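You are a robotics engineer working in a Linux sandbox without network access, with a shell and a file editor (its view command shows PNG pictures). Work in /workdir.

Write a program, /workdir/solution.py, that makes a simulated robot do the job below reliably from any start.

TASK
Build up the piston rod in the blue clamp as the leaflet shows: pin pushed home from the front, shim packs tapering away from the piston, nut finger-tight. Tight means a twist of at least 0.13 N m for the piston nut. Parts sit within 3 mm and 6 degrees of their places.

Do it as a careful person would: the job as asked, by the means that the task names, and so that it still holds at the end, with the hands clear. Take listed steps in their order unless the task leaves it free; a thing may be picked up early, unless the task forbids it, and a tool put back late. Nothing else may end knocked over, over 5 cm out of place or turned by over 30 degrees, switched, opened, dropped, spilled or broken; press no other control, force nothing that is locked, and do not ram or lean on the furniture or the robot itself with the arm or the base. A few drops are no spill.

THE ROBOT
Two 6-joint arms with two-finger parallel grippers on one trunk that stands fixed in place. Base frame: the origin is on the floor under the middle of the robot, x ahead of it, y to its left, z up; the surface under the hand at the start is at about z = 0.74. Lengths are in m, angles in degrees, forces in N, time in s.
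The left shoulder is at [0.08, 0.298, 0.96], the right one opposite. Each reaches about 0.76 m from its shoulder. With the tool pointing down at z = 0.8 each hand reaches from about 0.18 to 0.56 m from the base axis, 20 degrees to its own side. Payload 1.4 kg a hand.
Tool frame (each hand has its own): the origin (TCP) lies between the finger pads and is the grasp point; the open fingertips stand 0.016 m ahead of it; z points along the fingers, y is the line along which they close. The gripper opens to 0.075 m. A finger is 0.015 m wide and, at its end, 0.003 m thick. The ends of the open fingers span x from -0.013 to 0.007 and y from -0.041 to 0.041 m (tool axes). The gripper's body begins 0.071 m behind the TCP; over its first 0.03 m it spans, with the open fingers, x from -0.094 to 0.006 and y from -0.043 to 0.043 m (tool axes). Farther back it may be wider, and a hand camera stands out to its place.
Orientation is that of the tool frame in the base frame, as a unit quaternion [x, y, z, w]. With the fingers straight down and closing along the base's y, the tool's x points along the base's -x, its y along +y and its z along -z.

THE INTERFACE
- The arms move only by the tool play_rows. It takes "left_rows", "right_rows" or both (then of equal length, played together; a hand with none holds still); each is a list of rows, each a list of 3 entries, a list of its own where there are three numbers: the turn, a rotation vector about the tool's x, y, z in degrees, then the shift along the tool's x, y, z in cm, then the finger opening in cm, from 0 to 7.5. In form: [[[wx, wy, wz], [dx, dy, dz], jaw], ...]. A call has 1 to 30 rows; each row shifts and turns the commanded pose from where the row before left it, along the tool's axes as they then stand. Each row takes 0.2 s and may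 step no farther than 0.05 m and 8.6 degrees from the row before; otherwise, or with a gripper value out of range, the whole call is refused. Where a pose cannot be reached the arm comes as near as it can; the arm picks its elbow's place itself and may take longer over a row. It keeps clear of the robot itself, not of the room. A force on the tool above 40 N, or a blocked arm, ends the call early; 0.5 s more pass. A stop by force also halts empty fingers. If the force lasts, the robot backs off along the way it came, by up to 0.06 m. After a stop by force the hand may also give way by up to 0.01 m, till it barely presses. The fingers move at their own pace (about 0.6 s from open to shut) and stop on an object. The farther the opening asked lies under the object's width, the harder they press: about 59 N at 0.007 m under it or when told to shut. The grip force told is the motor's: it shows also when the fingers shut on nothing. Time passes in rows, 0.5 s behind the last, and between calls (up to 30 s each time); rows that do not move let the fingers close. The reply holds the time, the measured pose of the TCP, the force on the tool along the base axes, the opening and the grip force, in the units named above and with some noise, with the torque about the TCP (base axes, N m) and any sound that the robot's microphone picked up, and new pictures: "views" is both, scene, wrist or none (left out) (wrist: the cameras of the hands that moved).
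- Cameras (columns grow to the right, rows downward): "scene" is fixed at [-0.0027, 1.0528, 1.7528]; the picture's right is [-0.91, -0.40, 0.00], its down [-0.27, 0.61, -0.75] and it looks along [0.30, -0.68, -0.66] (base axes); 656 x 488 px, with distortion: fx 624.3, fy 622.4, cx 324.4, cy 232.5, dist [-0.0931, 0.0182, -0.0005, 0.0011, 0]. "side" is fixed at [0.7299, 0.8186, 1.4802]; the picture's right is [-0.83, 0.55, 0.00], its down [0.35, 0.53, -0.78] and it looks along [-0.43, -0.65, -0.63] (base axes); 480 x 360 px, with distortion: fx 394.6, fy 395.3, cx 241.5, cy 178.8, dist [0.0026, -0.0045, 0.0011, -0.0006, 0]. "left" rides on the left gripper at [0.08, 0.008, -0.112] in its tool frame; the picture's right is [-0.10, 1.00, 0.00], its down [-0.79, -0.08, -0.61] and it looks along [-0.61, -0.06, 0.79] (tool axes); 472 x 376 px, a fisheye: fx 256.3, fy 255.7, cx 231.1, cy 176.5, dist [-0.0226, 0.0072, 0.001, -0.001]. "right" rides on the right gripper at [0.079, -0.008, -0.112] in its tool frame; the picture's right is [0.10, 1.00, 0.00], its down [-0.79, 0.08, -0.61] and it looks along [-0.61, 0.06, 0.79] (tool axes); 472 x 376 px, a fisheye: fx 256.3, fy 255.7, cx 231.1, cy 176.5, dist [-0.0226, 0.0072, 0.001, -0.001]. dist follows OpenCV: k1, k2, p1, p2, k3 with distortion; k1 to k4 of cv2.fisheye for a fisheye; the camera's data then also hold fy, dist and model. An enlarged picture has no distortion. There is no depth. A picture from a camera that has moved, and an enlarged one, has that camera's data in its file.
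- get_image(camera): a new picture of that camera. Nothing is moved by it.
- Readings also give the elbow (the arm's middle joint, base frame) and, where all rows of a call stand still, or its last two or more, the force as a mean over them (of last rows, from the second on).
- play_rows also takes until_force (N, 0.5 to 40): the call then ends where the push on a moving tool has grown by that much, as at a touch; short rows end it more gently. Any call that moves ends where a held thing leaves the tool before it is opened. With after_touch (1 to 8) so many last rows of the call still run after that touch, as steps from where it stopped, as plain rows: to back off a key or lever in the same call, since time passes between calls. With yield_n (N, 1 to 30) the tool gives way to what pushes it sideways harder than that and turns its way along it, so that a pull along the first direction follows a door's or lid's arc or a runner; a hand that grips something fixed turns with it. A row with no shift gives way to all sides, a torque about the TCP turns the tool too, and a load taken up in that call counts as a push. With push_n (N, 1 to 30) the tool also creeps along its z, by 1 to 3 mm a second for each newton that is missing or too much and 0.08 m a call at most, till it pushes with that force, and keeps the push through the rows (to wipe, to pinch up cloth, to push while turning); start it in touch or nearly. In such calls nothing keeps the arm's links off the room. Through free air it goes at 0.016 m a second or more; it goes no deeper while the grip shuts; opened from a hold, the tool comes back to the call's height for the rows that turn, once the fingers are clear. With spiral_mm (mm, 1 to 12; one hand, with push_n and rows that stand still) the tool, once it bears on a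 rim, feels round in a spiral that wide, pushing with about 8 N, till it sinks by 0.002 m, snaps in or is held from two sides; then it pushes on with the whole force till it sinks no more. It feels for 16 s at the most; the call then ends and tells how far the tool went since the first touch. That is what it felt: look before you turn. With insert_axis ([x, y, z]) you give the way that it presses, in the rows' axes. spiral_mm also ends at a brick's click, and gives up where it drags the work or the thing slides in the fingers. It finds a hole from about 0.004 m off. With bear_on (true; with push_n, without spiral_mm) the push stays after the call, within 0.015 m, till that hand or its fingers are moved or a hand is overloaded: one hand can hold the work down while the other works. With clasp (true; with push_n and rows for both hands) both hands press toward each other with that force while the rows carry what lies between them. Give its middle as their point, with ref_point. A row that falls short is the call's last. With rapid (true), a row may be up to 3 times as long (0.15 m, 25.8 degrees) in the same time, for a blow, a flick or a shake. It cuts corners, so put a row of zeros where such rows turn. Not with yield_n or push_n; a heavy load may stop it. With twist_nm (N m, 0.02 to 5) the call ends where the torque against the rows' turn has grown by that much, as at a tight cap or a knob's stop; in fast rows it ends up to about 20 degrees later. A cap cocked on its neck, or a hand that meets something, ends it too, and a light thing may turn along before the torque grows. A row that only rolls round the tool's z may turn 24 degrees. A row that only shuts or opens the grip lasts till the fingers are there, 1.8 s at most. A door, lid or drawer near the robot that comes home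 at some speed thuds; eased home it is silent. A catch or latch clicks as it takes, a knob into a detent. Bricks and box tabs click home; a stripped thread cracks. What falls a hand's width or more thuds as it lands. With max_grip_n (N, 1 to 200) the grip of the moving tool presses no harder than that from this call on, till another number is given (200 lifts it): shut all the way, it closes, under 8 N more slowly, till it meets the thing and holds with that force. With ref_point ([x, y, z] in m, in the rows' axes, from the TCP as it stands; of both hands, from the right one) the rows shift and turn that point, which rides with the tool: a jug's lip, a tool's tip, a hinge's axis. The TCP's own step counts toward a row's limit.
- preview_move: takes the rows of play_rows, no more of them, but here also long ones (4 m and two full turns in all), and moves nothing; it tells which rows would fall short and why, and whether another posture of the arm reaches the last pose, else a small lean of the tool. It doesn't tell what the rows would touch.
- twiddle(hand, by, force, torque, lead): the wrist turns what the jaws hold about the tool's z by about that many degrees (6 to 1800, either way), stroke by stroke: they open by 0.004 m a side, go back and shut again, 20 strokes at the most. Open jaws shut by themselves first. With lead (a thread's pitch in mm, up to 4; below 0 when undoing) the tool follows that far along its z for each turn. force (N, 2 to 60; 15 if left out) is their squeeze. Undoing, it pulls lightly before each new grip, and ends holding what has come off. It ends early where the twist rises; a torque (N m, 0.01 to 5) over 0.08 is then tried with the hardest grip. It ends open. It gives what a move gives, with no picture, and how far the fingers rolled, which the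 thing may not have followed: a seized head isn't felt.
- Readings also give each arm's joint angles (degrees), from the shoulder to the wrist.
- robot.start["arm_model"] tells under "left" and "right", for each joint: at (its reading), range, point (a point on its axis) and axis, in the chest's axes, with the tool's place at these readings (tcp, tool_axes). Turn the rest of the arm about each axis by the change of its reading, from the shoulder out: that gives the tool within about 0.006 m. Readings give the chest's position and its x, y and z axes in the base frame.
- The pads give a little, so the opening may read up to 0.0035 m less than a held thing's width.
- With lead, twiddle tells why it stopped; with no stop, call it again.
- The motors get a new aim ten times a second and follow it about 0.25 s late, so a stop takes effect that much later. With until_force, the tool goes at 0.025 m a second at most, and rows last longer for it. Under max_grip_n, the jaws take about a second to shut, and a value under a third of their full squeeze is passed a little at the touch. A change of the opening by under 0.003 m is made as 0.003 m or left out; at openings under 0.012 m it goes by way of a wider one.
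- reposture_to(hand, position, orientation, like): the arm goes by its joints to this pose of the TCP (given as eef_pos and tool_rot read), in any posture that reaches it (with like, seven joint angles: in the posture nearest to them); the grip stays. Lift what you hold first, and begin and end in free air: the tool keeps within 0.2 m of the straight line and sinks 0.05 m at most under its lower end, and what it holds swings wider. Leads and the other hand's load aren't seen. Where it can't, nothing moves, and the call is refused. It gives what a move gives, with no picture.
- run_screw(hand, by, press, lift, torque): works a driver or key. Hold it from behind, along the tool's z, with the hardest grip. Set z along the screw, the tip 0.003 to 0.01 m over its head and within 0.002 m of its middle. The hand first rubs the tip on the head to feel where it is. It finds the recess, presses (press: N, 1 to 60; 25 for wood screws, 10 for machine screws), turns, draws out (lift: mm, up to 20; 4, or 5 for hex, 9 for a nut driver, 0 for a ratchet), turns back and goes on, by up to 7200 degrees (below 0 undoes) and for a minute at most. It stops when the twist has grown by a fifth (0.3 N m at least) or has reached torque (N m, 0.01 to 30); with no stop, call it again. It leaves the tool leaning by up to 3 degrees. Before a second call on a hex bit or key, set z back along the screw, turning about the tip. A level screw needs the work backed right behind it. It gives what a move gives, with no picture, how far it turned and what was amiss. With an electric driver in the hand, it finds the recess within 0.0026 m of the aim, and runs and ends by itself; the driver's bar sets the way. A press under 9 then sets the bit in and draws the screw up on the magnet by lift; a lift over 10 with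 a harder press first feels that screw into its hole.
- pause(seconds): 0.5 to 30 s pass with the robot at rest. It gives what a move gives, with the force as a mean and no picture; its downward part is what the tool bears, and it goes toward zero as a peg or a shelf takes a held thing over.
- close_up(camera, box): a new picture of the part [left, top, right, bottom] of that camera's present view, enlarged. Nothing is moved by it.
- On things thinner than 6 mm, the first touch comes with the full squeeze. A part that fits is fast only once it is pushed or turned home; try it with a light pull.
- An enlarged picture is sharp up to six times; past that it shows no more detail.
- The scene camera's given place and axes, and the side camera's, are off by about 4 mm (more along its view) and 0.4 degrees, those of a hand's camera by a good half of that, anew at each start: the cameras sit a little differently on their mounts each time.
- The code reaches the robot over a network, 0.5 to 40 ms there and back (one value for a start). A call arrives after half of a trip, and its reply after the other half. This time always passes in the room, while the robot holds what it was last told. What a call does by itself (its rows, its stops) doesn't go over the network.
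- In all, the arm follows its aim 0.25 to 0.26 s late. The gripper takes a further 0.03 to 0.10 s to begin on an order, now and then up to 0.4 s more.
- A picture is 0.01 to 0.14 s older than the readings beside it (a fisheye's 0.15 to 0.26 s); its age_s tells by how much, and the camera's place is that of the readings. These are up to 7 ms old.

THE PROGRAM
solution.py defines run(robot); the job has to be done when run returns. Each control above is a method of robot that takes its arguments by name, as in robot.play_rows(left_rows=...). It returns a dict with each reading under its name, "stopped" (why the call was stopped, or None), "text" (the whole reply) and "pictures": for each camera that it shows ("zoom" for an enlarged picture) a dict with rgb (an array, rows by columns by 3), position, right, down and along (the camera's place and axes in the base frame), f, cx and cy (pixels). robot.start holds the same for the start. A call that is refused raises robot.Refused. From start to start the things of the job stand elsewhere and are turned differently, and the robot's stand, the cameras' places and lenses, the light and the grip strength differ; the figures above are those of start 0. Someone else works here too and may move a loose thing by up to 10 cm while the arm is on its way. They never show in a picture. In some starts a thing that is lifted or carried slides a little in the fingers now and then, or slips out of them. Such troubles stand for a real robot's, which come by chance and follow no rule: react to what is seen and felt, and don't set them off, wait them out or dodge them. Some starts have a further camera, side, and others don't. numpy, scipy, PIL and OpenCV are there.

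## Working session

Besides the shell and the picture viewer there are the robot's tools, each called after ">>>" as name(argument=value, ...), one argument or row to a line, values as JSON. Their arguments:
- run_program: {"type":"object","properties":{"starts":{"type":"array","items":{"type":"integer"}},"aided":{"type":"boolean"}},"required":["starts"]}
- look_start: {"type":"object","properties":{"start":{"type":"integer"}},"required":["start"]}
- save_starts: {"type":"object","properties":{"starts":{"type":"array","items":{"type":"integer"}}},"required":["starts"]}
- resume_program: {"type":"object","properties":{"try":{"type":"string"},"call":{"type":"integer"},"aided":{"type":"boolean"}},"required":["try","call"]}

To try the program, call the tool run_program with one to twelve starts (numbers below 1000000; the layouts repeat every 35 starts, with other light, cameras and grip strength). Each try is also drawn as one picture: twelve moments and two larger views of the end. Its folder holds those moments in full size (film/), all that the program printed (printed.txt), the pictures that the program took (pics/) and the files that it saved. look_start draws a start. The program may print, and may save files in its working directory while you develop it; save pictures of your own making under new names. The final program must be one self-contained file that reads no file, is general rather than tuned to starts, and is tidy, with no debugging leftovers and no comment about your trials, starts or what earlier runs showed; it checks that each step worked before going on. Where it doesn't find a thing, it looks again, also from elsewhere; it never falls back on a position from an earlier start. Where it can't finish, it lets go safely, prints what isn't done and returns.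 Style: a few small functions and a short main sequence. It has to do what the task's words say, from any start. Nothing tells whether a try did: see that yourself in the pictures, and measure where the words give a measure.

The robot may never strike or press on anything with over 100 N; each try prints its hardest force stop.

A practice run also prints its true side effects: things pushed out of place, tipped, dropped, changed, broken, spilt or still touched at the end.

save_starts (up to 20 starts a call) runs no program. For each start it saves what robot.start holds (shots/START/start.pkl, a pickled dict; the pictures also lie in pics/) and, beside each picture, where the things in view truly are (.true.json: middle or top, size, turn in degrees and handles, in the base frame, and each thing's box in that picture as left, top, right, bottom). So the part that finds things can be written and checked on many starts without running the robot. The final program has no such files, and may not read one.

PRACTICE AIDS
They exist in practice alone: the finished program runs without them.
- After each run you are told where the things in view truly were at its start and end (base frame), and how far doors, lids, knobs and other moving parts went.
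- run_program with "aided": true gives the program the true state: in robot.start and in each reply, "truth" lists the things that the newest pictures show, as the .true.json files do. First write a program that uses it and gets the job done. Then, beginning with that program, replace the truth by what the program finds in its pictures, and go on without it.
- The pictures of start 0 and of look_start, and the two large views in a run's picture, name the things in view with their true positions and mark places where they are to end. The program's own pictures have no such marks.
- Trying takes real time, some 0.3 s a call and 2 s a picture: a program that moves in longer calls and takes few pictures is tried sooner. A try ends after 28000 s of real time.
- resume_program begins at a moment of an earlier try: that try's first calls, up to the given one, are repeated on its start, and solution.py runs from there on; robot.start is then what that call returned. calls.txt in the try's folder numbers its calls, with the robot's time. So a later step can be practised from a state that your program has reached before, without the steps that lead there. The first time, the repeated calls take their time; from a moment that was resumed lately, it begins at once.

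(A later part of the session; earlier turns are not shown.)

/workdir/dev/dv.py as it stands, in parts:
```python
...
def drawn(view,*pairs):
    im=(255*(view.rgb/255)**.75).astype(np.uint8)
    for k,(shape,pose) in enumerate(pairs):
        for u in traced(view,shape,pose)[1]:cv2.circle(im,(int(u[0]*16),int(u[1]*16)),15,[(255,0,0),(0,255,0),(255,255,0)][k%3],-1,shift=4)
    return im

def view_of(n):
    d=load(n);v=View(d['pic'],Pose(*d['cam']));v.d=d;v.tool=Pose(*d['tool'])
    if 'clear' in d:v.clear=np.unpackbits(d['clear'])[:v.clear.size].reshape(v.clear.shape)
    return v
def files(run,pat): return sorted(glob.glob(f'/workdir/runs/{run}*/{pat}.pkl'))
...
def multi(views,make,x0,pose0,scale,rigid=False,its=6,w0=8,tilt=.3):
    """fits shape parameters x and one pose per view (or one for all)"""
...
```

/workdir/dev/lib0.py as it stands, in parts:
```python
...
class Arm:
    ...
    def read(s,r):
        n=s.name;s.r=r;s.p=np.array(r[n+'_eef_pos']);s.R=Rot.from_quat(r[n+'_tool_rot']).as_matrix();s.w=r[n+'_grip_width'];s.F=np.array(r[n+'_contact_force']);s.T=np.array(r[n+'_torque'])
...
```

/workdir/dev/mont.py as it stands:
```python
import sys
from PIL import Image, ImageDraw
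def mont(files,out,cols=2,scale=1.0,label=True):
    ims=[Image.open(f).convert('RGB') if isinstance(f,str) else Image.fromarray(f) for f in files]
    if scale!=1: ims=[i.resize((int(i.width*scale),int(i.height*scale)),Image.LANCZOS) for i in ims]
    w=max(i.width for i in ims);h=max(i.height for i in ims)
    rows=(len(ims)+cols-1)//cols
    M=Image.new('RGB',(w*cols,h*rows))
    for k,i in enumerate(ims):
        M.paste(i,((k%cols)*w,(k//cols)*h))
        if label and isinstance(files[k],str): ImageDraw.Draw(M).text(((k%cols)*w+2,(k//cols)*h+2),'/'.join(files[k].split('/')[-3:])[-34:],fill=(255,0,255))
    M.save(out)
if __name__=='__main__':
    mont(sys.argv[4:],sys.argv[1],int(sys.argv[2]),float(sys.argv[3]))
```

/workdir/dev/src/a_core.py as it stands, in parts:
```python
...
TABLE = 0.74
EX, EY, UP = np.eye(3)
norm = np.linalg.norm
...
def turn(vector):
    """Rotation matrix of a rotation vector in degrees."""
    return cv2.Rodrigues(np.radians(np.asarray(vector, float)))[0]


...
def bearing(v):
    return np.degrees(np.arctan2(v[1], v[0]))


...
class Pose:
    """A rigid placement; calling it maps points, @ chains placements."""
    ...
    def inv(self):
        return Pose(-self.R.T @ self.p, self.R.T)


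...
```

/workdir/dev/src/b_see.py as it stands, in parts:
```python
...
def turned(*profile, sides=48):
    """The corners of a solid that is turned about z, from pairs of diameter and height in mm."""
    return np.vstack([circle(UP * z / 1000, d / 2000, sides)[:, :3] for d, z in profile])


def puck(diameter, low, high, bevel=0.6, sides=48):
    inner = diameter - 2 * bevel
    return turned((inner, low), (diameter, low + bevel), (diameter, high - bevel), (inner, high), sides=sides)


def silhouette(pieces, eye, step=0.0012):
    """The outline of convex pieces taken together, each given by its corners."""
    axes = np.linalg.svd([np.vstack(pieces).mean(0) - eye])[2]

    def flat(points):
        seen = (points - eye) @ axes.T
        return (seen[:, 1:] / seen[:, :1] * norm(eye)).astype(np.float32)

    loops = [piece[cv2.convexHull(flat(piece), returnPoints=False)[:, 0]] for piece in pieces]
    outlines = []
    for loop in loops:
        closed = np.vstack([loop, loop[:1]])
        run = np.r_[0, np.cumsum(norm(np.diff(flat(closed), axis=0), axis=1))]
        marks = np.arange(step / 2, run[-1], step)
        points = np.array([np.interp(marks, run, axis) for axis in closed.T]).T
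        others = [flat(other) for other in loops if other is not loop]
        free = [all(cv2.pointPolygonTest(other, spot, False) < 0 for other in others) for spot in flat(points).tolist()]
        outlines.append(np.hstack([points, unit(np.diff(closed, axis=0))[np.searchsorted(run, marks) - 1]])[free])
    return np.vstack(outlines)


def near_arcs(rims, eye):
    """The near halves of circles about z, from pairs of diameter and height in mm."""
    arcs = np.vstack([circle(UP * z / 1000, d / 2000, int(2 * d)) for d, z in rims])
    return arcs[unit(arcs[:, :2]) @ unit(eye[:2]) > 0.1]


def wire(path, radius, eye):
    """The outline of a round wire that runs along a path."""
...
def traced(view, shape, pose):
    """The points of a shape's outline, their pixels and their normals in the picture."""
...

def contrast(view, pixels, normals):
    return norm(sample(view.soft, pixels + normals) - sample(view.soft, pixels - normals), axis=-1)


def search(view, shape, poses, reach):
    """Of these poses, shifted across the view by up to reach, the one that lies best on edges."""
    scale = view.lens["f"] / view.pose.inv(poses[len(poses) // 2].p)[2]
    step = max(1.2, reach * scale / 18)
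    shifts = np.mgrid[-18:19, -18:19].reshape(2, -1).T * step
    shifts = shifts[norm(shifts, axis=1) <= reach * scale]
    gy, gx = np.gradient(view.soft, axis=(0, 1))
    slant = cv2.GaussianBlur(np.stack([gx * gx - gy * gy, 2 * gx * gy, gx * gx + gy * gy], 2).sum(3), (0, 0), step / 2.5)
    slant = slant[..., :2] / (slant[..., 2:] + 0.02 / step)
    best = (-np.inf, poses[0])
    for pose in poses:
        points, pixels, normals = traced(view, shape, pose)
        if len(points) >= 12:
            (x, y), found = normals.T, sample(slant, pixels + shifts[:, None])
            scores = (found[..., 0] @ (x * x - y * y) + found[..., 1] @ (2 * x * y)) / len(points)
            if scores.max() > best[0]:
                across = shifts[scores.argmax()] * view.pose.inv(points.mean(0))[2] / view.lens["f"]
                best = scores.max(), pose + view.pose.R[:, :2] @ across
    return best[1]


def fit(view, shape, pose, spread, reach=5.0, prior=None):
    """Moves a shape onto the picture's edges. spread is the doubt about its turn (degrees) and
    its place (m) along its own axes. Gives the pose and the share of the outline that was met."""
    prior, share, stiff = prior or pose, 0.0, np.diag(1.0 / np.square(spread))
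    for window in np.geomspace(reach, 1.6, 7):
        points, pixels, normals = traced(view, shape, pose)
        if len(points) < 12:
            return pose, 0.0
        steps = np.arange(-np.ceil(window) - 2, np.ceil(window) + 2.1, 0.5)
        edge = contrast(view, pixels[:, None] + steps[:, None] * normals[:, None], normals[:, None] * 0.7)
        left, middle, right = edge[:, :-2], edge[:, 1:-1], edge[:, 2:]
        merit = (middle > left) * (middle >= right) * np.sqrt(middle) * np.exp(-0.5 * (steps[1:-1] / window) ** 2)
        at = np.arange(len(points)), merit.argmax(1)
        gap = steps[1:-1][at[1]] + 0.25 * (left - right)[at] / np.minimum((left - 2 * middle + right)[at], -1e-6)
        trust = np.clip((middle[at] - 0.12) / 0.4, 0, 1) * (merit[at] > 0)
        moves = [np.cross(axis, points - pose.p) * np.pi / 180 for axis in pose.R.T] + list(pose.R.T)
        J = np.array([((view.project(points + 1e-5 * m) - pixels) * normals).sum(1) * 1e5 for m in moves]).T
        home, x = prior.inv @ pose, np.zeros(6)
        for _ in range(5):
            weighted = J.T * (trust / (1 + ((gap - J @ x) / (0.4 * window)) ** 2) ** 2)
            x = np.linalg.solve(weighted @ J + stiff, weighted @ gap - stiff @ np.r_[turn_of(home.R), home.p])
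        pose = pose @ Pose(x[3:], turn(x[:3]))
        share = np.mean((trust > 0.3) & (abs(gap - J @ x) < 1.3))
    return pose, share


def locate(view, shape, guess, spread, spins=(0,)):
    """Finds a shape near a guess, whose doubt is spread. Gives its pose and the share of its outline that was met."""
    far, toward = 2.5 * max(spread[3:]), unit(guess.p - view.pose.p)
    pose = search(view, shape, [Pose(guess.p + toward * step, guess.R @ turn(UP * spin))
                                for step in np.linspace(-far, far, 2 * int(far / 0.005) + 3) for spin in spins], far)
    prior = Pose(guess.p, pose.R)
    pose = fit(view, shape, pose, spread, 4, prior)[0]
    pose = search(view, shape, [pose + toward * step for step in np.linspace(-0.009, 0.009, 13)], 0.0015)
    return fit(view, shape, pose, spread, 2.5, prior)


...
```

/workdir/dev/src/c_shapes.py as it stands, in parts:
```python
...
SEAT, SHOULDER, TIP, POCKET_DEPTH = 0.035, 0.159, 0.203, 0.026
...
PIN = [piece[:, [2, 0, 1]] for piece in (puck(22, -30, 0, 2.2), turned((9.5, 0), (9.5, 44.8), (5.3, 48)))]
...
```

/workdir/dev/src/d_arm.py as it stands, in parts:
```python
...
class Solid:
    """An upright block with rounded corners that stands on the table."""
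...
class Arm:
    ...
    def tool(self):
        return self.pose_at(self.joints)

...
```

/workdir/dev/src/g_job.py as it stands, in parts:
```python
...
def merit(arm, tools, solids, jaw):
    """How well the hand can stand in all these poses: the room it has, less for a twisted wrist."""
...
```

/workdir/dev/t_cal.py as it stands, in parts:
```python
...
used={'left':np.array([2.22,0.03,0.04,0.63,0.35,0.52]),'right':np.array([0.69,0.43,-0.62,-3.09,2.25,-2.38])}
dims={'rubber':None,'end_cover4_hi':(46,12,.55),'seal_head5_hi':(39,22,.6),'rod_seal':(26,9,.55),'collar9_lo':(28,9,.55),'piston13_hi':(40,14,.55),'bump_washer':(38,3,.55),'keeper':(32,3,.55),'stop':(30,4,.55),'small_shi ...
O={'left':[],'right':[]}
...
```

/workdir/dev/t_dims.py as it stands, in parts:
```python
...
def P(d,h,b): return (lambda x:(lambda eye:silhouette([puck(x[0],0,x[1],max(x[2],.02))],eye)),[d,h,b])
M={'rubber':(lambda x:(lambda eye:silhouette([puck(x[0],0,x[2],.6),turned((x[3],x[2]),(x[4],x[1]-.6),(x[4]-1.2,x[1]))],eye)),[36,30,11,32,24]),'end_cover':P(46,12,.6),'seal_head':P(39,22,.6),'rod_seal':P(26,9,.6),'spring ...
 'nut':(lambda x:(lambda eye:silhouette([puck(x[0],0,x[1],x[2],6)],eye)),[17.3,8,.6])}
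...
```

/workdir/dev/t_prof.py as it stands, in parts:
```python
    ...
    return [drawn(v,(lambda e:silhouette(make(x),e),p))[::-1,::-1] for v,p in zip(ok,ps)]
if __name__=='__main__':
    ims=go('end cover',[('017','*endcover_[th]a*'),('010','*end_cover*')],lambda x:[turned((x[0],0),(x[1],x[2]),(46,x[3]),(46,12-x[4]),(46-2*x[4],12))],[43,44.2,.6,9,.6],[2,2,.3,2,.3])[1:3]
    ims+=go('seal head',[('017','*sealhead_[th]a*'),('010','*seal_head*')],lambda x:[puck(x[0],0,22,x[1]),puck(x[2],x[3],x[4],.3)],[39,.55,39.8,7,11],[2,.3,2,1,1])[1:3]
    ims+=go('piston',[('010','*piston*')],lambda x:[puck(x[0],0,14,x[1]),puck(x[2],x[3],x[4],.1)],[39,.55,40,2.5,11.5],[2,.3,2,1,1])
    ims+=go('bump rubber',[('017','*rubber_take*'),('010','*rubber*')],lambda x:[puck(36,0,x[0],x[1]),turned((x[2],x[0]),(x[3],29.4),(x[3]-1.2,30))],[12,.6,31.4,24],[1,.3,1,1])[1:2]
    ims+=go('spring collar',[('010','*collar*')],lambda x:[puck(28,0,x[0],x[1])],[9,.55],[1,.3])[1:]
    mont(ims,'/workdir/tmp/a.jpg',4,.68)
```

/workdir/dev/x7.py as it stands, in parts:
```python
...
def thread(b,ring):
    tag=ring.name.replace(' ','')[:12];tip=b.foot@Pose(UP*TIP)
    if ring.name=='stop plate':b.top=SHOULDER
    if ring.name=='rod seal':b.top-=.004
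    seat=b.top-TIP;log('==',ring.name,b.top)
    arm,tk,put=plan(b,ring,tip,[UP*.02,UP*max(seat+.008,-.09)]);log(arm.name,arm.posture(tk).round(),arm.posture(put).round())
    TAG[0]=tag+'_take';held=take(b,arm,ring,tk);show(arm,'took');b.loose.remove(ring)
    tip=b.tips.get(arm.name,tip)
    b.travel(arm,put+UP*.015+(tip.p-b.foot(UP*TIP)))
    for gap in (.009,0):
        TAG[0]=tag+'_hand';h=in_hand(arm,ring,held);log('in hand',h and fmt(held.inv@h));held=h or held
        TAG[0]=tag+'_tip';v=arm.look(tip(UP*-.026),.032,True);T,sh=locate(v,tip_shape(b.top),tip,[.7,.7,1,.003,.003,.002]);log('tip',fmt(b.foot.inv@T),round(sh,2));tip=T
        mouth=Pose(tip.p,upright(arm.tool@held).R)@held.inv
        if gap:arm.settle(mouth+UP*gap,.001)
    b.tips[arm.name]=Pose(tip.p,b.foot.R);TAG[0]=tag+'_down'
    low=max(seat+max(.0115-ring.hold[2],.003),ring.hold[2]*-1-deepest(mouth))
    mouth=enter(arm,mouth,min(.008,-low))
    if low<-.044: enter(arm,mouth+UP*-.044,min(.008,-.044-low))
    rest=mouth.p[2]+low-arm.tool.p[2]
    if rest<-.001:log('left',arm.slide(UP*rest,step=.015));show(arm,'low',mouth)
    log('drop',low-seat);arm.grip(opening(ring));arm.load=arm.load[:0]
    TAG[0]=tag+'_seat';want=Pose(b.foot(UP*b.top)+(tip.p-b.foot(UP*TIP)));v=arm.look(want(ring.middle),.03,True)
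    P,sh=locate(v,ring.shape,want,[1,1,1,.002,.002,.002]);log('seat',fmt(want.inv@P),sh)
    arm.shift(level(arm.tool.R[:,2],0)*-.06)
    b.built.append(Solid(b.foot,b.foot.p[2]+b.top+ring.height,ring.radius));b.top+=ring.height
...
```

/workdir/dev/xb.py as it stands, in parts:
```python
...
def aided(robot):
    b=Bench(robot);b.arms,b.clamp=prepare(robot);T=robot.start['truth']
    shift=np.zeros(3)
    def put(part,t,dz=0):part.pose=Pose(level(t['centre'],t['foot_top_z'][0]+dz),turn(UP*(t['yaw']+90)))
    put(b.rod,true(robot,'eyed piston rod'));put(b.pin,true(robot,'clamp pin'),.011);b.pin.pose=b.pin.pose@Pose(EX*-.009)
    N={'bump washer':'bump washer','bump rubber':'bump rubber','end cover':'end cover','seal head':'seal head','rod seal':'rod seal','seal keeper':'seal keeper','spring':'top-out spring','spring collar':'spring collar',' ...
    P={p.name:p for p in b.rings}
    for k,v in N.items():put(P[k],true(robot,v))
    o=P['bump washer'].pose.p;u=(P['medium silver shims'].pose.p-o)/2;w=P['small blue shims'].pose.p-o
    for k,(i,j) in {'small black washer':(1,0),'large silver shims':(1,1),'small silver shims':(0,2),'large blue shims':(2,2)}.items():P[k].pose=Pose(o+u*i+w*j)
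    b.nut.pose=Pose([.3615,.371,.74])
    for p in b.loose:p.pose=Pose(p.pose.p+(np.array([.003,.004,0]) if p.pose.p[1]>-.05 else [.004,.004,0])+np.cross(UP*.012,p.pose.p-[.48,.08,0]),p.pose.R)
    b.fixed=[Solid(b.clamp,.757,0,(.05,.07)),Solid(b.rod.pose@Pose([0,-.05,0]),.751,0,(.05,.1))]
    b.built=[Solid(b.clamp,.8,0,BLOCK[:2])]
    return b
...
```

View /workdir/tmp/a.jpg

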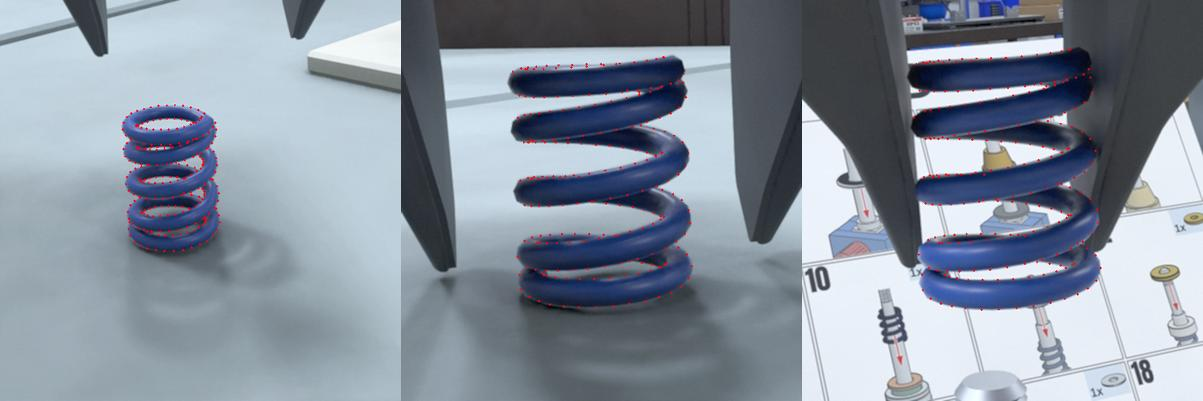

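```bash
cd /workdir/dev; cat > src/e_parts.py <<'E'
# ------------------------------------------------------------------- parts

PEG, SOFT = TABLE + 0.022, 8


class Part:
    """A thing to be fitted. Sizes are given in mm; pose is where it was last seen."""

    keyed, spins, leans, sunk = False, (0,), (45, 40, 50, 35, 53, 30, 56, 25, 20), 0.006

    def __init__(self, name, diameter, height, bore, colour, rest=TABLE, bevel=0.55, squeeze=25, pieces=None, rims=None):
        self.name, self.colour, self.rest, self.squeeze, self.pose = name, np.array(colour), rest, squeeze, None
        self.radius, self.width, self.height = diameter / 2000, diameter / 1000, height / 1000
        self.pieces = pieces or [puck(diameter, 0, height, bevel)]
        self.rims = [(bore, height), *(rims or {(diameter, height - bevel), (diameter - 2 * bevel, height)})]

    def shape(self, eye):
        return np.vstack([silhouette(self.pieces, eye), near_arcs(self.rims, eye)])

    def resting(self, eye):
        return self.shape(eye)

    def squeezed(self, width):
        """Its shape between the fingers."""
        squash = np.tile([1, min(1, (width + 0.0006) / self.width) if self.squeeze <= SOFT else 1, 1], 2)
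        return lambda eye: self.shape(eye / squash[:3]) * squash

    @property
    def middle(self):
        return UP * self.height / 2

    @property
    def hold(self):
        """The point that is taken between the pads."""
        return UP * (0.003 if self.pose.p[2] > TABLE + 0.015 else 0.0095 + 0.003 * (self.height > 0.02))

    def headings(self, outward):
        return outward + np.arange(-110, 111, 10)

    def solids(self):
        return [Solid(self.pose, self.pose.p[2] + max(self.height, 0.006), self.radius)]


class Spring(Part):
    spins, turns = range(0, 360, 30), np.linspace(-2.35, 2.35, 140)
    path = np.c_[9.76 * np.cos(2 * np.pi * turns), 9.76 * np.sin(2 * np.pi * turns),
                 np.interp(turns, [-2.35, -1.47, 1.47, 2.35], [1.3, 2.85, 27.15, 28.7])] / 1000

    def shape(self, eye):
        return wire(self.path, 0.00174, eye)


class Nut(Part):
    keyed, spins = True, range(0, 60, 10)

    def __init__(self):
        super().__init__("nut", 18.4, 8, 10, (0, 0, 0), pieces=[puck(18.4, 0, 8, 0.7, 6)], squeeze=30)
        self.width = 0.016

    def shape(self, eye):
        return silhouette(self.pieces, eye)

    def headings(self, outward):
        return bearing(self.pose.R[:, 0]) + np.arange(-150, 211, 60)


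class Rod(Part):
    keyed, spins, leans, middle, hold, sunk = True, (-6, -3, 0, 3, 6), (57, 55, 60), UP * 0.025, UP * 0.066, 0.02
    shape, resting = staticmethod(eye_shape), staticmethod(stand_shape)

    def __init__(self):
        pieces = [turned(*[(18, z) for z in range(0, 205, 12)], sides=6)]
        super().__init__("rod", 14, 204, 0, (0, 0, 0), TABLE + 0.01, squeeze=200, pieces=pieces)

    def headings(self, outward):
        return bearing(self.pose.R[:, 0]) + np.arange(-180, 180, 10)

    def solids(self):
        return [Solid(self.pose, self.pose.p[2] + TIP, 0.007), Solid(self.pose, self.pose.p[2] + SEAT, 0, (0.015, 0.017))]


class Pin(Part):
    keyed, spins, leans, middle, hold = True, (-6, -3, 0, 3, 6), (38, 42, 46), EX * 0.005, np.array([-0.023, 0, 0.003])
    shape = staticmethod(pin_shape)

    def __init__(self):
        super().__init__("pin", 22, 22, 0, (0, 0, 0), TABLE + 0.032, squeeze=200, pieces=PIN)

    def headings(self, outward):
        return [bearing(self.pose.R[:, 0])]

    def solids(self):
        return [Solid(self.pose @ Pose(EX * 0.009), self.pose.p[2] + 0.011, 0, (0.04, 0.012))]


def rings():
    """What goes on the rod, in the leaflet's order."""
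    c = (0, 0, 0)
    return [Part("bump washer", 38, 3, 15, c, PEG),
            Part("bump rubber", 36, 30, 15, c, squeeze=SOFT, rims=[(36, 11.4), (31.3, 12), (23, 30)],
                 pieces=[puck(36, 0, 11.9), turned((31.3, 12), (24.1, 29.4), (22.9, 30))]),
            Part("end cover", 46, 12, 15, c, rims=[(46, 11.3), (45, 12)],
                 pieces=[turned((41.8, 0), (43.1, 0.5), (46, 11.3), (45, 12))]),
            Part("seal head", 40, 22, 27, c, rims=[(37.7, 22), (39.1, 21.3), (39.4, 7.5), (39.4, 11.2)],
                 pieces=[puck(39.1, 0, 22, 0.7), puck(39.8, 7.5, 11.2, 0.3)]),
            Part("rod seal", 26, 9, 17, c, squeeze=SOFT),
            Part("seal keeper", 32, 3, 15, c, PEG),
            Spring("spring", 23, 30, 16, c, squeeze=15),
            Part("spring collar", 28, 9, 15, c),
            Part("stop plate", 30, 4, 11, c, PEG),
            Part("small blue shims", 23, 2, 11, c, PEG, 0),
            Part("large blue shims", 35, 2, 11, c, PEG, 0),
            Part("piston", 40, 14, 11, c, rims=[(38.2, 14), (39.5, 2.5), (39.5, 11.5)],
                 pieces=[puck(39.2, 0, 14, 0.5), puck(39.8, 2.5, 11.5, 0.1)]),
            Part("large silver shims", 35, 2, 11, c, PEG, 0),
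            Part("medium silver shims", 28, 2, 11, c, PEG, 0),
            Part("small silver shims", 19, 2, 11, c, PEG, 0),
            Part("small black washer", 18, 3, 11, c, PEG)]


E
cat > t_rims.py <<'E'
from dv import *
P={p.name:p for p in rings()}
OLD={'bump washer':'bump_washer','bump rubber':'bump_rubber','end cover':'end_cover','seal head':'seal_head','rod seal':'rod_seal','seal keeper':'seal_keeper','spring':'spring8','spring collar':'collar9','stop plate':'stop_plate','small blue shims':'small_shim','large blue shims':'pack12','piston':'piston13','large silver shims':'pack14','medium silver shims':'pack15','small silver shims':'smallsilver','small black washer':'smallblack'}
def views(name,kinds=('take','hand')):
    tag=name.replace(' ','')[:12];return [view_of(f) for k in kinds for f in files('01[78]','*_'+tag+'_'+k)]
def radial(v,pose,part,z,ds):
    "edge strength of near arcs against diameter"
    out=[]
    for d in ds:
        _,px,nn=traced(v,lambda e:near_arcs([(d,z)],e),pose);out.append(np.mean(np.tanh(contrast(v,px,nn*.7)/1.5)) if len(px) else 0)
    return np.array(out)
if __name__=='__main__':
  for name,part in P.items():
    if name=='spring':continue
    vs=views(name,('take',)) or [view_of(f) for f in files('010','*'+OLD[name]+'*')]
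    R=[locate(v,part.shape,Pose(v.d['point']-part.middle),[.7,.7,1,.006,.006,.003]) for v in vs]
    ds=np.arange(8,part.radius*2000+.6,.1);r=np.mean([radial(v,p,part,part.height*1000,ds) for v,(p,s) in zip(vs,R)],0)
    pk=[i for i in range(1,len(r)-1) if r[i]>r[i-1] and r[i]>=r[i+1] and r[i]>.2]
    print(name,[round(float(s),2) for p,s in R],[(round(float(ds[i]),1),round(float(r[i]),2)) for i in pk])
E
python3 t_rims.py
```

```text
bump washer [0.83, 0.9] [(13.1, 0.44), (13.5, 0.43), (13.8, 0.39), (14.2, 0.43), (15.0, 0.51), (15.5, 0.63), (16.1, 0.68), (36.9, 0.75)]
bump rubber [0.94, 0.83] [(8.3, 0.25), (9.1, 0.24), (9.6, 0.26), (9.9, 0.25), (12.0, 0.37), (13.0, 0.41), (13.4, 0.4), (15.5, 0.89), (15.8, 0.88), (22.8, 0.8), (25.6, 0.29), (26.1, 0.24)]
end cover [0.92, 0.85] [(15.2, 0.86), (15.9, 0.85), (16.1, 0.85), (45.0, 0.72)]
seal head [0.7, 0.57] [(8.1, 0.2), (8.6, 0.24), (9.5, 0.32), (10.0, 0.3), (10.2, 0.28), (10.6, 0.3), (11.0, 0.3), (11.6, 0.26), (12.1, 0.27), (12.9, 0.25), (13.1, 0.25), (13.4, 0.24), (13.6, 0.25), (13.8, 0.25), (14.6, 0.24), (14.9, 0.24), (15.7, 0.23), (16.4, 0.21), (17.1, 0.21), (21.5, 0.2), (22.2, 0.22), (22.5, 0.22), (23.0, 0.22), (23.3, 0.21), (23.8, 0.22), (24.0, 0.22), (24.3, 0.22), (24.5, 0.22), (26.0, 0.46), (28.1, 0.72), (38.3, 0.68)]
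rod seal [0.85, 0.82] [(11.5, 0.34), (12.0, 0.36), (14.7, 0.79), (15.5, 0.82), (15.9, 0.84), (17.0, 0.89), (17.4, 0.9), (20.0, 0.77), (24.5, 0.53), (26.3, 0.39)]
seal keeper [0.88, 0.94] [(11.5, 0.23), (13.1, 0.46), (14.2, 0.43), (16.1, 0.92), (30.8, 0.85)]
spring collar [0.92, 0.88] [(15.0, 0.92), (15.3, 0.91), (26.7, 0.83)]
stop plate [0.95, 0.98] [(9.0, 0.54), (9.6, 0.53), (11.0, 0.84), (11.6, 0.79), (28.8, 0.76)]
small blue shims [0.79, 0.66] [(8.5, 0.41), (9.0, 0.47), (9.2, 0.46), (10.5, 0.77)]
large blue shims [0.85, 0.76] [(8.5, 0.41), (8.9, 0.4), (10.5, 0.81)]
piston [0.64, 0.53] [(10.0, 0.82), (10.6, 0.84), (11.1, 0.84), (18.5, 0.22), (19.1, 0.24), (19.4, 0.24), (28.0, 0.2), (28.6, 0.23), (29.3, 0.21), (37.8, 0.5), (39.5, 0.62)]
large silver shims [0.94, 0.65] [(10.4, 0.99), (35.3, 0.54)]
medium silver shims [0.87, 0.75] [(9.5, 0.69), (10.4, 0.85)]
small silver shims [0.69, 0.58] [(9.7, 0.93), (10.6, 0.63), (19.0, 0.21)]
small black washer [0.74, 0.74] [(8.4, 0.62), (8.6, 0.63), (9.5, 0.49), (10.5, 0.83), (10.7, 0.83), (16.8, 0.84), (17.1, 0.83)]
```

```bash
cd /workdir/dev; python3 - <<'E'
import re
s=open('src/e_parts.py').read()
for n,b in {'bump washer':16,'bump rubber':15.7,'end cover':16,'seal head':28.1,'rod seal':17.2,'seal keeper':16,'spring collar':15.2,'stop plate':11.5,'small blue shims':10.5,'large blue shims':10.5,'piston':11.1,'large silver shims':10.5,'medium silver shims':10.5,'small silver shims':10.5,'small black washer':10.7}.items():
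    s,k=re.subn(r'(Part\("%s", [\d.]+, \d+, )[\d.]+'%n,r'\g<1>%s'%b,s);assert k==1
open('src/e_parts.py','w').write(s)
E
cat > t_show.py <<'E'
from t_rims import *
ims=[]
for a in sys.argv[3:]:
    name,k=a.split(':');name=[n for n in P if n.replace(' ','').startswith(name)][0];part=P[name]
    vs=views(name)+[view_of(f) for f in files('010','*'+OLD[name]+'*')];v=vs[int(k)]
    sh=part.squeezed(v.d['w']) if v.d['w']<part.width else part.shape
    p,s=locate(v,sh,Pose(v.d['point']-part.middle,turn(UP*bearing(v.tool.R[:,2]))),[1,1,1 if name!='spring' else 20,.006,.006,.003],part.spins)
    im=drawn(v,(sh,p))[::-1,::-1].copy();cv2.putText(im,'%s %.2f'%(a,s),(4,24),0,.8,(255,0,255),2);ims.append(im)
mont(ims,'/workdir/tmp/a.jpg',int(sys.argv[1]),float(sys.argv[2]))
E
python3 t_show.py 3 .9 sealhead:1 piston:1 smallblue:1 mediumsilver:1 largesilver:1 smallsilver:1
```

```text
(no output)
```

View /workdir/tmp/a.jpg

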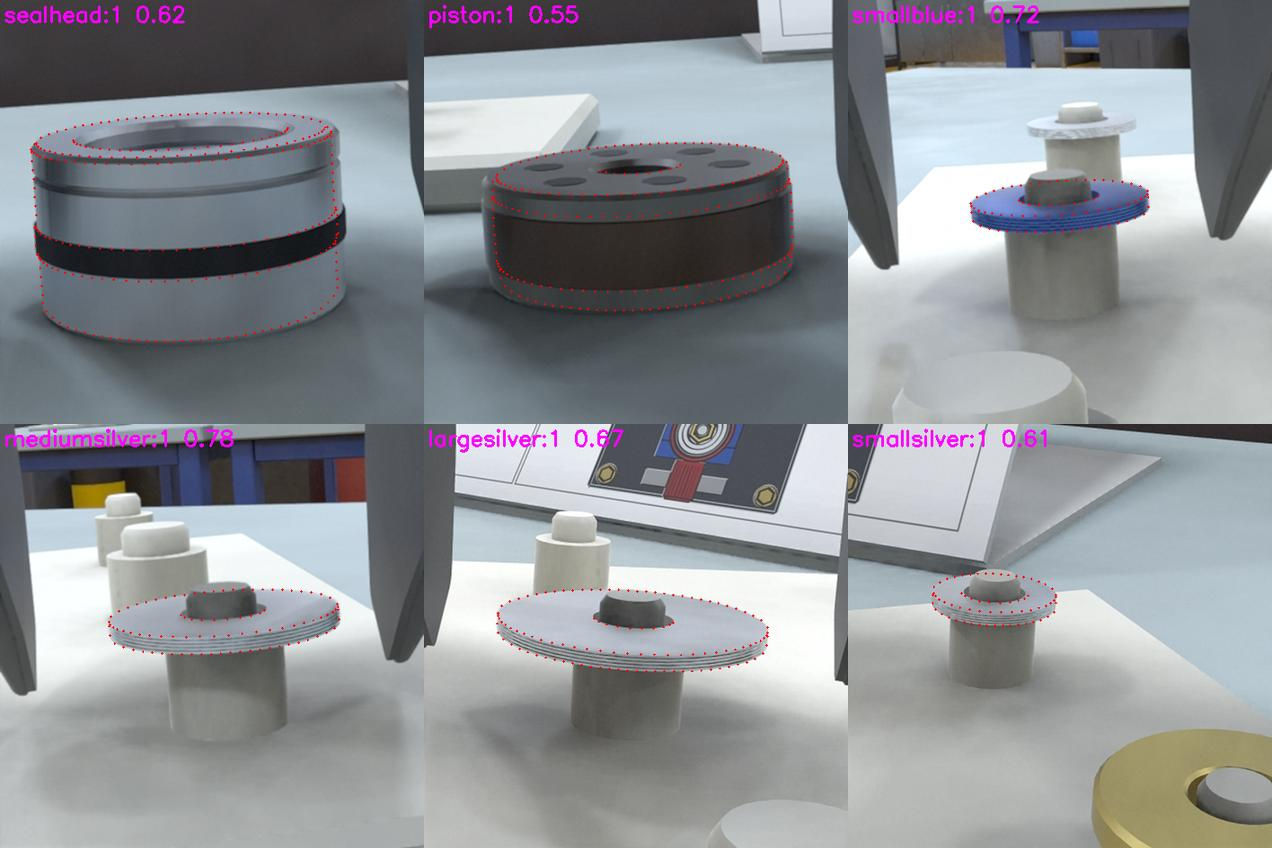

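```bash
cd /workdir/dev; cat > t_prof.py <<'E'
from t_rims import *
def go(name,pieces,rims,x0,scale,kinds=('take','hand'),old=False):
    part=P[name];vs=views(name,kinds)+([view_of(f) for f in files('010','*'+OLD[name]+'*')] if old else []);ps=[];ok=[]
    for v in vs:
        g=Pose(v.d['point']-part.middle);p,sh=locate(v,(lambda e:silhouette(pieces(x0),e)) if part.height>.005 else part.shape,g,[.4,.4,1,.005,.005,.003])
        if sh>.55:ok.append(v);ps.append(p)
    mk=lambda x:(lambda e:np.vstack([silhouette(pieces(x),e),near_arcs(rims(x),e)]));x=x0
    for w in (5,3):x,ps,rms=multi(ok,mk,x,ps,scale,w0=w,tilt=.5)
    print(name,len(ok),len(vs),x.round(2),round(rms,3),[round(float(fit(v,mk(x),p,[.7,.7,1,.003,.003,.003],2)[1]),2) for v,p in zip(ok,ps)])
    return [drawn(v,(mk(x),p))[::-1,::-1] for v,p in zip(ok,ps)]
if __name__=='__main__':
    ims=go('seal head',lambda x:[puck(x[0],0,22,x[1]),puck(x[2],x[3],x[4],.1)],lambda x:[(x[5],22),(x[0]-2*x[1],22),(x[0],22-x[1]),(x[2],x[3]),(x[0],x[4])],[39.1,.6,39.8,7.3,11.2,28],[2,.3,2,1,1,2])[1:2]
    ims+=go('piston',lambda x:[puck(x[0],0,14,x[1]),puck(x[2],x[3],x[4],.05)],lambda x:[(x[5],14),(x[0]-2*x[1],14),(x[2],x[3]),(x[2],x[4])],[39.2,.5,39.8,2.5,11.5,11.3],[2,.3,2,1,1,2])[1:2]
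    for n,d in (('small blue shims',23),('large blue shims',35),('large silver shims',35),('medium silver shims',28)):
        i=go(n,lambda x:[puck(d,0,x[0],0)],lambda x:[(x[1],x[0]),(d,x[0])],[2,10.5],[.5,1])
    ims+=go('small silver shims',lambda x:[puck(x[1],0,x[0],0)],lambda x:[(10.5,x[0]),(x[1],x[0])],[2,19],[.5,1],old=True)[1:]
    go('small black washer',lambda x:[puck(x[0],0,3,x[1])],lambda x:[(x[2],3),(x[0]-2*x[1],3),(x[0],3-x[1])],[18,.5,11],[1,.3,1],old=True)
    for n in ('bump washer','seal keeper','stop plate','spring collar','rod seal'):
        d=P[n].width*1000;h=P[n].height*1000
        go(n,lambda x:[puck(d,0,x[0],x[1])],lambda x:[(x[2],x[0]),(d-2*x[1],x[0]),(d,x[0]-x[1])],[h,.55,P[n].rims[0][0]],[.5,.3,1],('take',) if 'rod' in n else ('take','hand'))
    mont(ims,'/workdir/tmp/a.jpg',3,.9)
E
python3 t_prof.py
```

```text
seal head 4 4 [39.98  0.57 40.07  7.6  11.24 28.54] 0.196 [0.85, 0.56, 0.71, 0.46]
piston 4 4 [39.89  0.6  40.27  3.09 11.07 11.63] 0.204 [0.81, 0.85, 0.91, 0.91]
small blue shims 4 4 [1.74 9.8 ] 0.184 [0.91, 0.84, 0.85, 0.88]
large blue shims 4 4 [1.65 9.91] 0.196 [0.96, 0.96, 0.92, 0.92]
large silver shims 4 4 [1.79 9.85] 0.217 [0.98, 0.88, 0.9, 0.92]
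medium silver shims 4 4 [1.73 9.81] 0.214 [0.94, 0.91, 0.89, 0.67]
small silver shims 2 2 [ 1.88 21.69] 0.179 [0.91, 0.85]
small black washer 2 2 [16.79  0.53  9.83] 0.135 [0.76, 0.75]
bump washer 4 4 [ 2.95  0.55 15.8 ] 0.195 [0.88, 0.93, 0.94, 0.92]
seal keeper 4 4 [ 3.05  0.6  15.94] 0.168 [0.98, 1.0, 0.92, 0.95]
stop plate 4 4 [ 4.06  0.59 11.25] 0.165 [0.96, 0.98, 0.98, 0.99]
spring collar 4 4 [ 9.05  0.6  15.84] 0.175 [0.89, 0.91, 0.92, 0.94]
rod seal 2 2 [ 9.09  0.6  16.41] 0.175 [0.86, 0.8]
```

View /workdir/tmp/a.jpg

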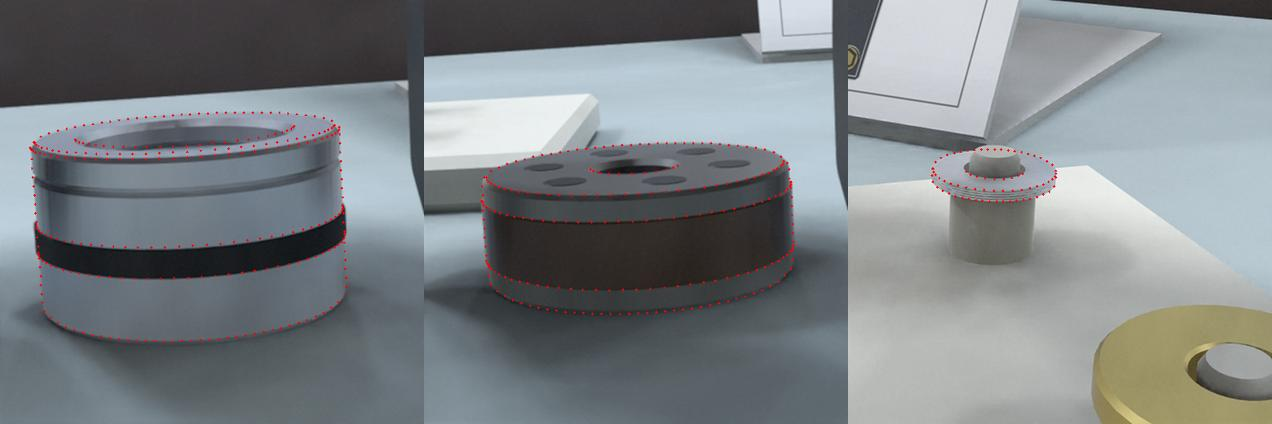

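```bash
cd /workdir/dev; python3 - <<'E'
s=open('src/e_parts.py').read()
a=s.index("def rings()")
s=s[:a]+'''def shims(name, diameter, colour):
    return Part(name, diameter, 2, (), colour, PEG, pieces=[puck(diameter, 0, 1.75, 0)], rims=[(diameter, 1.75), (9.9, 1.75)])


def rings():
    """What goes on the rod, in the leaflet's order."""
    c = (0, 0, 0)
    return [Part("bump washer", 38, 3, 15.9, c, PEG),
            Part("bump rubber", 36, 30, (), c, squeeze=SOFT, rims=[(36, 11.4), (31.3, 12), (23, 30), (15.8, 30)],
                 pieces=[puck(36, 0, 11.9), turned((31.3, 12), (24.1, 29.4), (22.9, 30))]),
            Part("end cover", 46, 12, 15.9, c, pieces=[turned((41.8, 0), (43.1, 0.6), (46, 11.4), (44.8, 12))]),
            Part("seal head", 40, 22, (), c, rims=[(28.4, 22), (38.8, 22), (40, 11.3), (40.7, 7.6)],
                 pieces=[puck(40, 0, 22), puck(40.7, 7.6, 11.3, 0.1)]),
            Part("rod seal", 26, 9, 16.5, c, squeeze=SOFT),
            Part("seal keeper", 32, 3, 15.9, c, PEG),
            Spring("spring", 23, 30, 16, c, squeeze=15),
            Part("spring collar", 28, 9, 15.9, c),
            Part("stop plate", 30, 4, 11.3, c, PEG),
            shims("small blue shims", 23, c),
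            shims("large blue shims", 35, c),
            Part("piston", 40, 14, (), c, rims=[(11.5, 14), (38.8, 14), (40.3, 3.1), (40.3, 11.1)]),
            shims("large silver shims", 35, c),
            shims("medium silver shims", 28, c),
            shims("small silver shims", 20, c),
            Part("small black washer", 18, 3, 11.3, c, PEG)]


'''
s=s.replace("bevel=0.55, ","").replace("[puck(diameter, 0, height, bevel)]","[puck(diameter, 0, height)]").replace("[(bore, height), *(rims or {(diameter, height - bevel), (diameter - 2 * bevel, height)})]","rims or [(diameter, height - 0.6), (diameter - 1.2, height), (bore, height)]")
open('src/e_parts.py','w').write(s)
E
cat > t_bench.py <<'E'
from t_rims import *
rng=np.random.default_rng(0)
for name,part in P.items():
    out=[]
    for v in views(name):
        hand=v.d['w']<part.width+.003;sh=part.squeezed(v.d['w']) if hand else part.shape
        g=Pose(v.d['point']-part.middle,turn(UP*bearing(v.tool.R[:,2])));t=time.time()
        p0,s0=locate(v,sh,g,[1,1,20 if name=='spring' else 1,.006,.006,.003],part.spins);t=time.time()-t
        d=.002 if hand or out else .006
        R=[locate(v,sh,Pose(p0.p+rng.normal(size=3)*[d,d,.0015],turn(rng.normal(size=3)*.7)@g.R),[1,1,20 if name=='spring' else 1,d,d,.002],part.spins) for k in range(4)]
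        e=[norm(p.p-p0.p)*1e3 for p,s in R]
        out.append('%.2f d%+.1f e%.1f/%.2f'%(s0,g.inv(p0.p)[0]*1e3,max(e),R[int(np.argmax(e))][1]))
    print(name[:14].ljust(14),' | '.join(out),'%.2fs'%t)
E
python3 t_bench.py
```

```text
bump washer    0.88 d+3.6 e0.1/0.87 | 0.92 d-0.6 e0.0/0.92 | 0.93 d-0.1 e0.3/0.92 | 0.92 d-0.2 e0.2/0.93 0.12s
bump rubber    0.97 d+6.6 e0.0/0.97 | 0.83 d-0.4 e0.3/0.71 | 0.82 d-1.1 e0.0/0.82 | 0.84 d+0.0 e0.0/0.83 0.14s
end cover      0.93 d+4.0 e0.1/0.93 | 0.94 d-4.0 e0.1/0.91 | 0.93 d-1.7 e0.1/0.94 | 0.94 d-2.5 e0.1/0.94 0.13s
seal head      0.81 d+3.4 e0.0/0.82 | 0.69 d+4.7 e1.8/0.72 | 0.67 d+5.5 e1.6/0.65 | 0.68 d+3.6 e0.3/0.62 0.18s
rod seal       0.88 d+4.2 e0.1/0.87 | 0.78 d-0.2 e0.3/0.71 | 0.85 d-0.7 e0.4/0.84 | 0.81 d+0.2 e0.4/0.83 0.13s
seal keeper    0.97 d+3.0 e0.1/0.97 | 1.00 d-0.8 e0.2/1.00 | 0.92 d+1.0 e0.2/0.93 | 0.95 d+0.0 e0.1/0.97 0.12s
spring         0.66 d+9.3 e2.1/0.87 | 0.85 d-6.7 e0.1/0.84 | 0.79 d-7.4 e0.2/0.77 | 0.75 d-6.1 e0.5/0.73 0.80s
spring collar  0.93 d+4.2 e0.1/0.93 | 0.92 d-0.3 e0.2/0.92 | 0.89 d-0.7 e0.1/0.89 | 0.94 d-0.5 e0.0/0.94 0.11s
stop plate     0.96 d+1.3 e0.1/0.96 | 0.99 d-0.4 e0.1/0.99 | 0.96 d-1.9 e0.2/0.96 | 0.97 d-0.6 e0.3/0.97 0.11s
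small blue shi 0.92 d+3.1 e0.3/0.94 | 0.85 d-0.9 e2.0/0.79 | 0.91 d+0.8 e0.9/0.84 | 0.92 d-0.1 e1.9/0.79 0.10s
large blue shi 0.96 d+1.8 e0.2/0.96 | 0.95 d-0.6 e0.1/0.93 | 0.92 d+1.7 e1.1/0.87 | 0.93 d+0.4 e1.7/0.85 0.10s
piston         0.80 d+3.8 e0.1/0.81 | 0.80 d+2.4 e0.1/0.80 | 0.91 d+1.6 e0.0/0.93 | 0.93 d+2.3 e0.0/0.94 0.14s
large silver s 0.97 d+2.4 e0.2/0.97 | 0.93 d-0.3 e0.1/0.92 | 0.88 d-0.2 e0.9/0.90 | 0.93 d+0.3 e1.0/0.79 0.10s
medium silver  0.96 d+3.9 e0.2/0.95 | 0.90 d-8.7 e0.9/0.80 | 0.85 d-9.7 e0.4/0.87 | 0.93 d-9.7 e5.4/0.66 0.09s
small silver s  0.09s
small black wa  0.09s
```

```bash
cd /workdir/dev; python3 - <<'E'
s=open('src/b_see.py').read()
s=s.replace("""    pose = search(view, shape, [pose + toward * step for step in np.linspace(-0.009, 0.009, 13)], 0.0015)
""","""    pose = search(view, shape, [Pose(pose.p + toward * step, turn(view.pose.R[:, 0] * nod) @ pose.R)
                                for step in np.linspace(-0.009, 0.009, 13) for nod in (-1.2, 0, 1.2)], 0.0015)
""")
open('src/b_see.py','w').write(s)
E
python3 t_bench.py | grep -E "head|shi|silver|spring "; python3 t_show.py 3 .9 sealhead:1 sealhead:2 smallblue:1
```

```text
seal head      0.81 d+3.4 e0.0/0.82 | 0.69 d+4.7 e1.8/0.72 | 0.67 d+5.5 e1.6/0.66 | 0.68 d+3.6 e0.3/0.62 0.22s
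spring         0.66 d+9.3 e2.1/0.87 | 0.85 d-6.7 e0.1/0.84 | 0.79 d-7.4 e0.2/0.77 | 0.75 d-6.1 e0.5/0.73 0.89s
spring collar  0.93 d+4.2 e0.1/0.93 | 0.92 d-0.3 e0.2/0.92 | 0.90 d-0.7 e0.1/0.90 | 0.94 d-0.5 e0.0/0.94 0.16s
small blue shi 0.92 d+3.1 e0.2/0.91 | 0.85 d-0.9 e2.1/0.79 | 0.91 d+0.8 e0.8/0.82 | 0.92 d-0.1 e2.0/0.81 0.12s
large blue shi 0.96 d+1.8 e0.2/0.96 | 0.95 d-0.6 e0.1/0.93 | 0.92 d+1.7 e1.1/0.87 | 0.93 d+0.4 e1.7/0.85 0.14s
large silver s 0.97 d+2.4 e0.2/0.97 | 0.93 d-0.3 e0.1/0.92 | 0.88 d-0.2 e0.9/0.90 | 0.93 d+0.3 e0.5/0.73 0.14s
medium silver  0.96 d+3.9 e0.2/0.95 | 0.90 d-8.7 e0.9/0.80 | 0.85 d-9.7 e0.4/0.87 | 0.93 d-9.7 e0.3/0.53 0.13s
small silver s  0.13s
```

View /workdir/tmp/a.jpg

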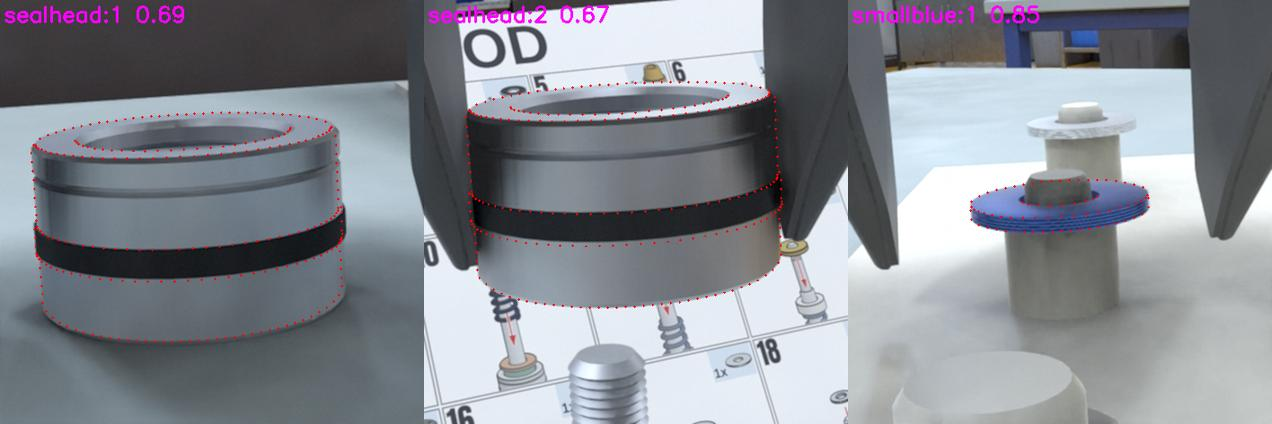

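```bash
cd /workdir/dev; python3 - <<'E'
s=open('src/b_see.py').read()
s=s.replace('''def contrast(view''','''def rarity(normals):
    """Weights that give the few edges of one direction as much say as the many of another."""
    weights = (normals @ np.linalg.inv(normals.T @ normals / len(normals) + 0.03 * np.eye(2)) * normals).sum(1)
    return weights / weights.mean()


def contrast(view''')
s=s.replace("(x, y), found = normals.T, sample","(x, y), found = (normals * np.sqrt(rarity(normals))[:, None]).T, sample")
s=s.replace("trust = np.clip((middle[at] - 0.12) / 0.4, 0, 1) * (merit[at] > 0)","trust, weight = np.clip((middle[at] - 0.12) / 0.4, 0, 1) * (merit[at] > 0), rarity(normals)")
s=s.replace("weighted = J.T * (trust /","weighted = J.T * (weight * trust /").replace("share = np.mean((trust > 0.3)","share = np.mean(weight * (trust > 0.3)").replace("(trust > 0.3) & (abs","(trust > 0.3) * (abs")
s=s.replace("def silhouette(pieces, eye, step=0.0012)","def silhouette(pieces, eye, step=0.0008)")
open('src/b_see.py','w').write(s)
s=open('src/e_parts.py').read()
s=s.replace("(40, 11.3), (40.7, 7.6)","(40, 11.2), (40.7, 7.9)").replace("puck(40.7, 7.6, 11.3, 0.1)","puck(40.7, 7.9, 11.1, 0.1)")
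open('src/e_parts.py','w').write(s)
E
python3 t_bench.py; python3 - <<'E'
from t_prof import *
go('seal head',lambda x:[puck(40,0,x[0],.6),puck(x[1],x[2],x[3],.1)],lambda x:[(x[4],x[0]),(38.8,x[0]),(x[1],x[2]),(40,x[3])],[22,40.7,7.9,11.1,28.4],[1,1,1,1,1])
go('end cover',lambda x:[turned((x[0]-1.2,0),(x[0],.6),(46,x[1]-.6),(44.8,x[1]))],lambda x:[(15.9,x[1]),(44.8,x[1]),(46,x[1]-.6)],[43.1,12],[1,1])
E
```

```text
bump washer    0.89 d+3.5 e0.1/0.90 | 0.91 d-0.6 e0.0/0.93 | 0.85 d+0.2 e0.1/0.86 | 0.87 d+0.0 e0.3/0.87 0.18s
bump rubber    0.98 d+6.6 e0.0/0.97 | 0.88 d-0.3 e0.1/0.88 | 0.85 d-1.2 e0.0/0.87 | 0.86 d-0.0 e0.0/0.85 0.22s
end cover      0.89 d+4.0 e0.1/0.89 | 0.91 d-3.8 e0.0/0.90 | 0.92 d-1.7 e0.0/0.91 | 0.90 d-2.4 e0.0/0.91 0.20s
seal head      0.92 d+3.4 e0.0/0.91 | 0.69 d+2.9 e0.0/0.69 | 0.68 d+5.8 e0.2/0.75 | 0.66 d+3.8 e0.2/0.75 0.30s
rod seal       0.89 d+4.3 e0.1/0.90 | 0.84 d-0.1 e0.3/0.82 | 0.85 d-0.7 e0.1/0.84 | 0.83 d-0.0 e0.1/0.83 0.17s
seal keeper    0.98 d+3.0 e0.1/0.97 | 1.00 d-0.7 e0.1/1.00 | 0.86 d+2.8 e0.2/0.88 | 0.90 d+1.8 e1.7/0.96 0.18s
spring         0.74 d+10.7 e1.4/0.87 | 0.76 d-6.6 e0.4/0.81 | 0.74 d-7.1 e0.4/0.74 | 0.76 d-5.6 e0.3/0.77 0.95s
spring collar  0.91 d+4.1 e0.1/0.92 | 0.90 d-0.1 e0.1/0.92 | 0.87 d-0.6 e0.1/0.84 | 0.91 d-0.4 e0.0/0.89 0.18s
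stop plate     0.97 d+1.4 e0.1/0.96 | 0.99 d-0.4 e0.0/0.99 | 0.88 d-1.7 e0.2/0.85 | 0.91 d-0.3 e1.8/0.88 0.16s
small blue shi 0.94 d+3.1 e0.2/0.93 | 0.87 d-0.7 e0.1/0.91 | 0.91 d+3.3 e0.1/0.83 | 0.87 d+2.4 e0.3/0.89 0.13s
large blue shi 0.96 d+1.8 e0.1/0.96 | 0.96 d-0.6 e0.0/0.96 | 0.81 d+1.6 e3.4/0.72 | 0.73 d+3.7 e0.9/0.78 0.15s
piston         0.72 d+2.9 e0.5/0.71 | 0.70 d+2.4 e0.0/0.71 | 0.83 d+1.6 e0.0/0.84 | 0.85 d+2.4 e0.0/0.84 0.23s
large silver s 0.96 d+2.4 e0.1/0.98 | 0.94 d-0.4 e0.0/0.92 | 0.80 d+2.0 e1.9/0.82 | 0.85 d+0.7 e0.2/0.89 0.15s
medium silver  0.95 d+4.1 e0.2/0.95 | 0.90 d-8.2 e0.1/0.90 | 0.86 d-9.9 e0.1/0.87 | 0.89 d-9.7 e1.3/0.75 0.14s
small silver s  0.14s
small black wa  0.14s
seal head 3 4 [22.   40.68  8.13 11.44 28.6 ] 0.203 [0.93, 0.86, 0.92]
end cover 4 4 [42.95 12.01] 0.225 [0.89, 0.9, 0.9, 0.9]
```

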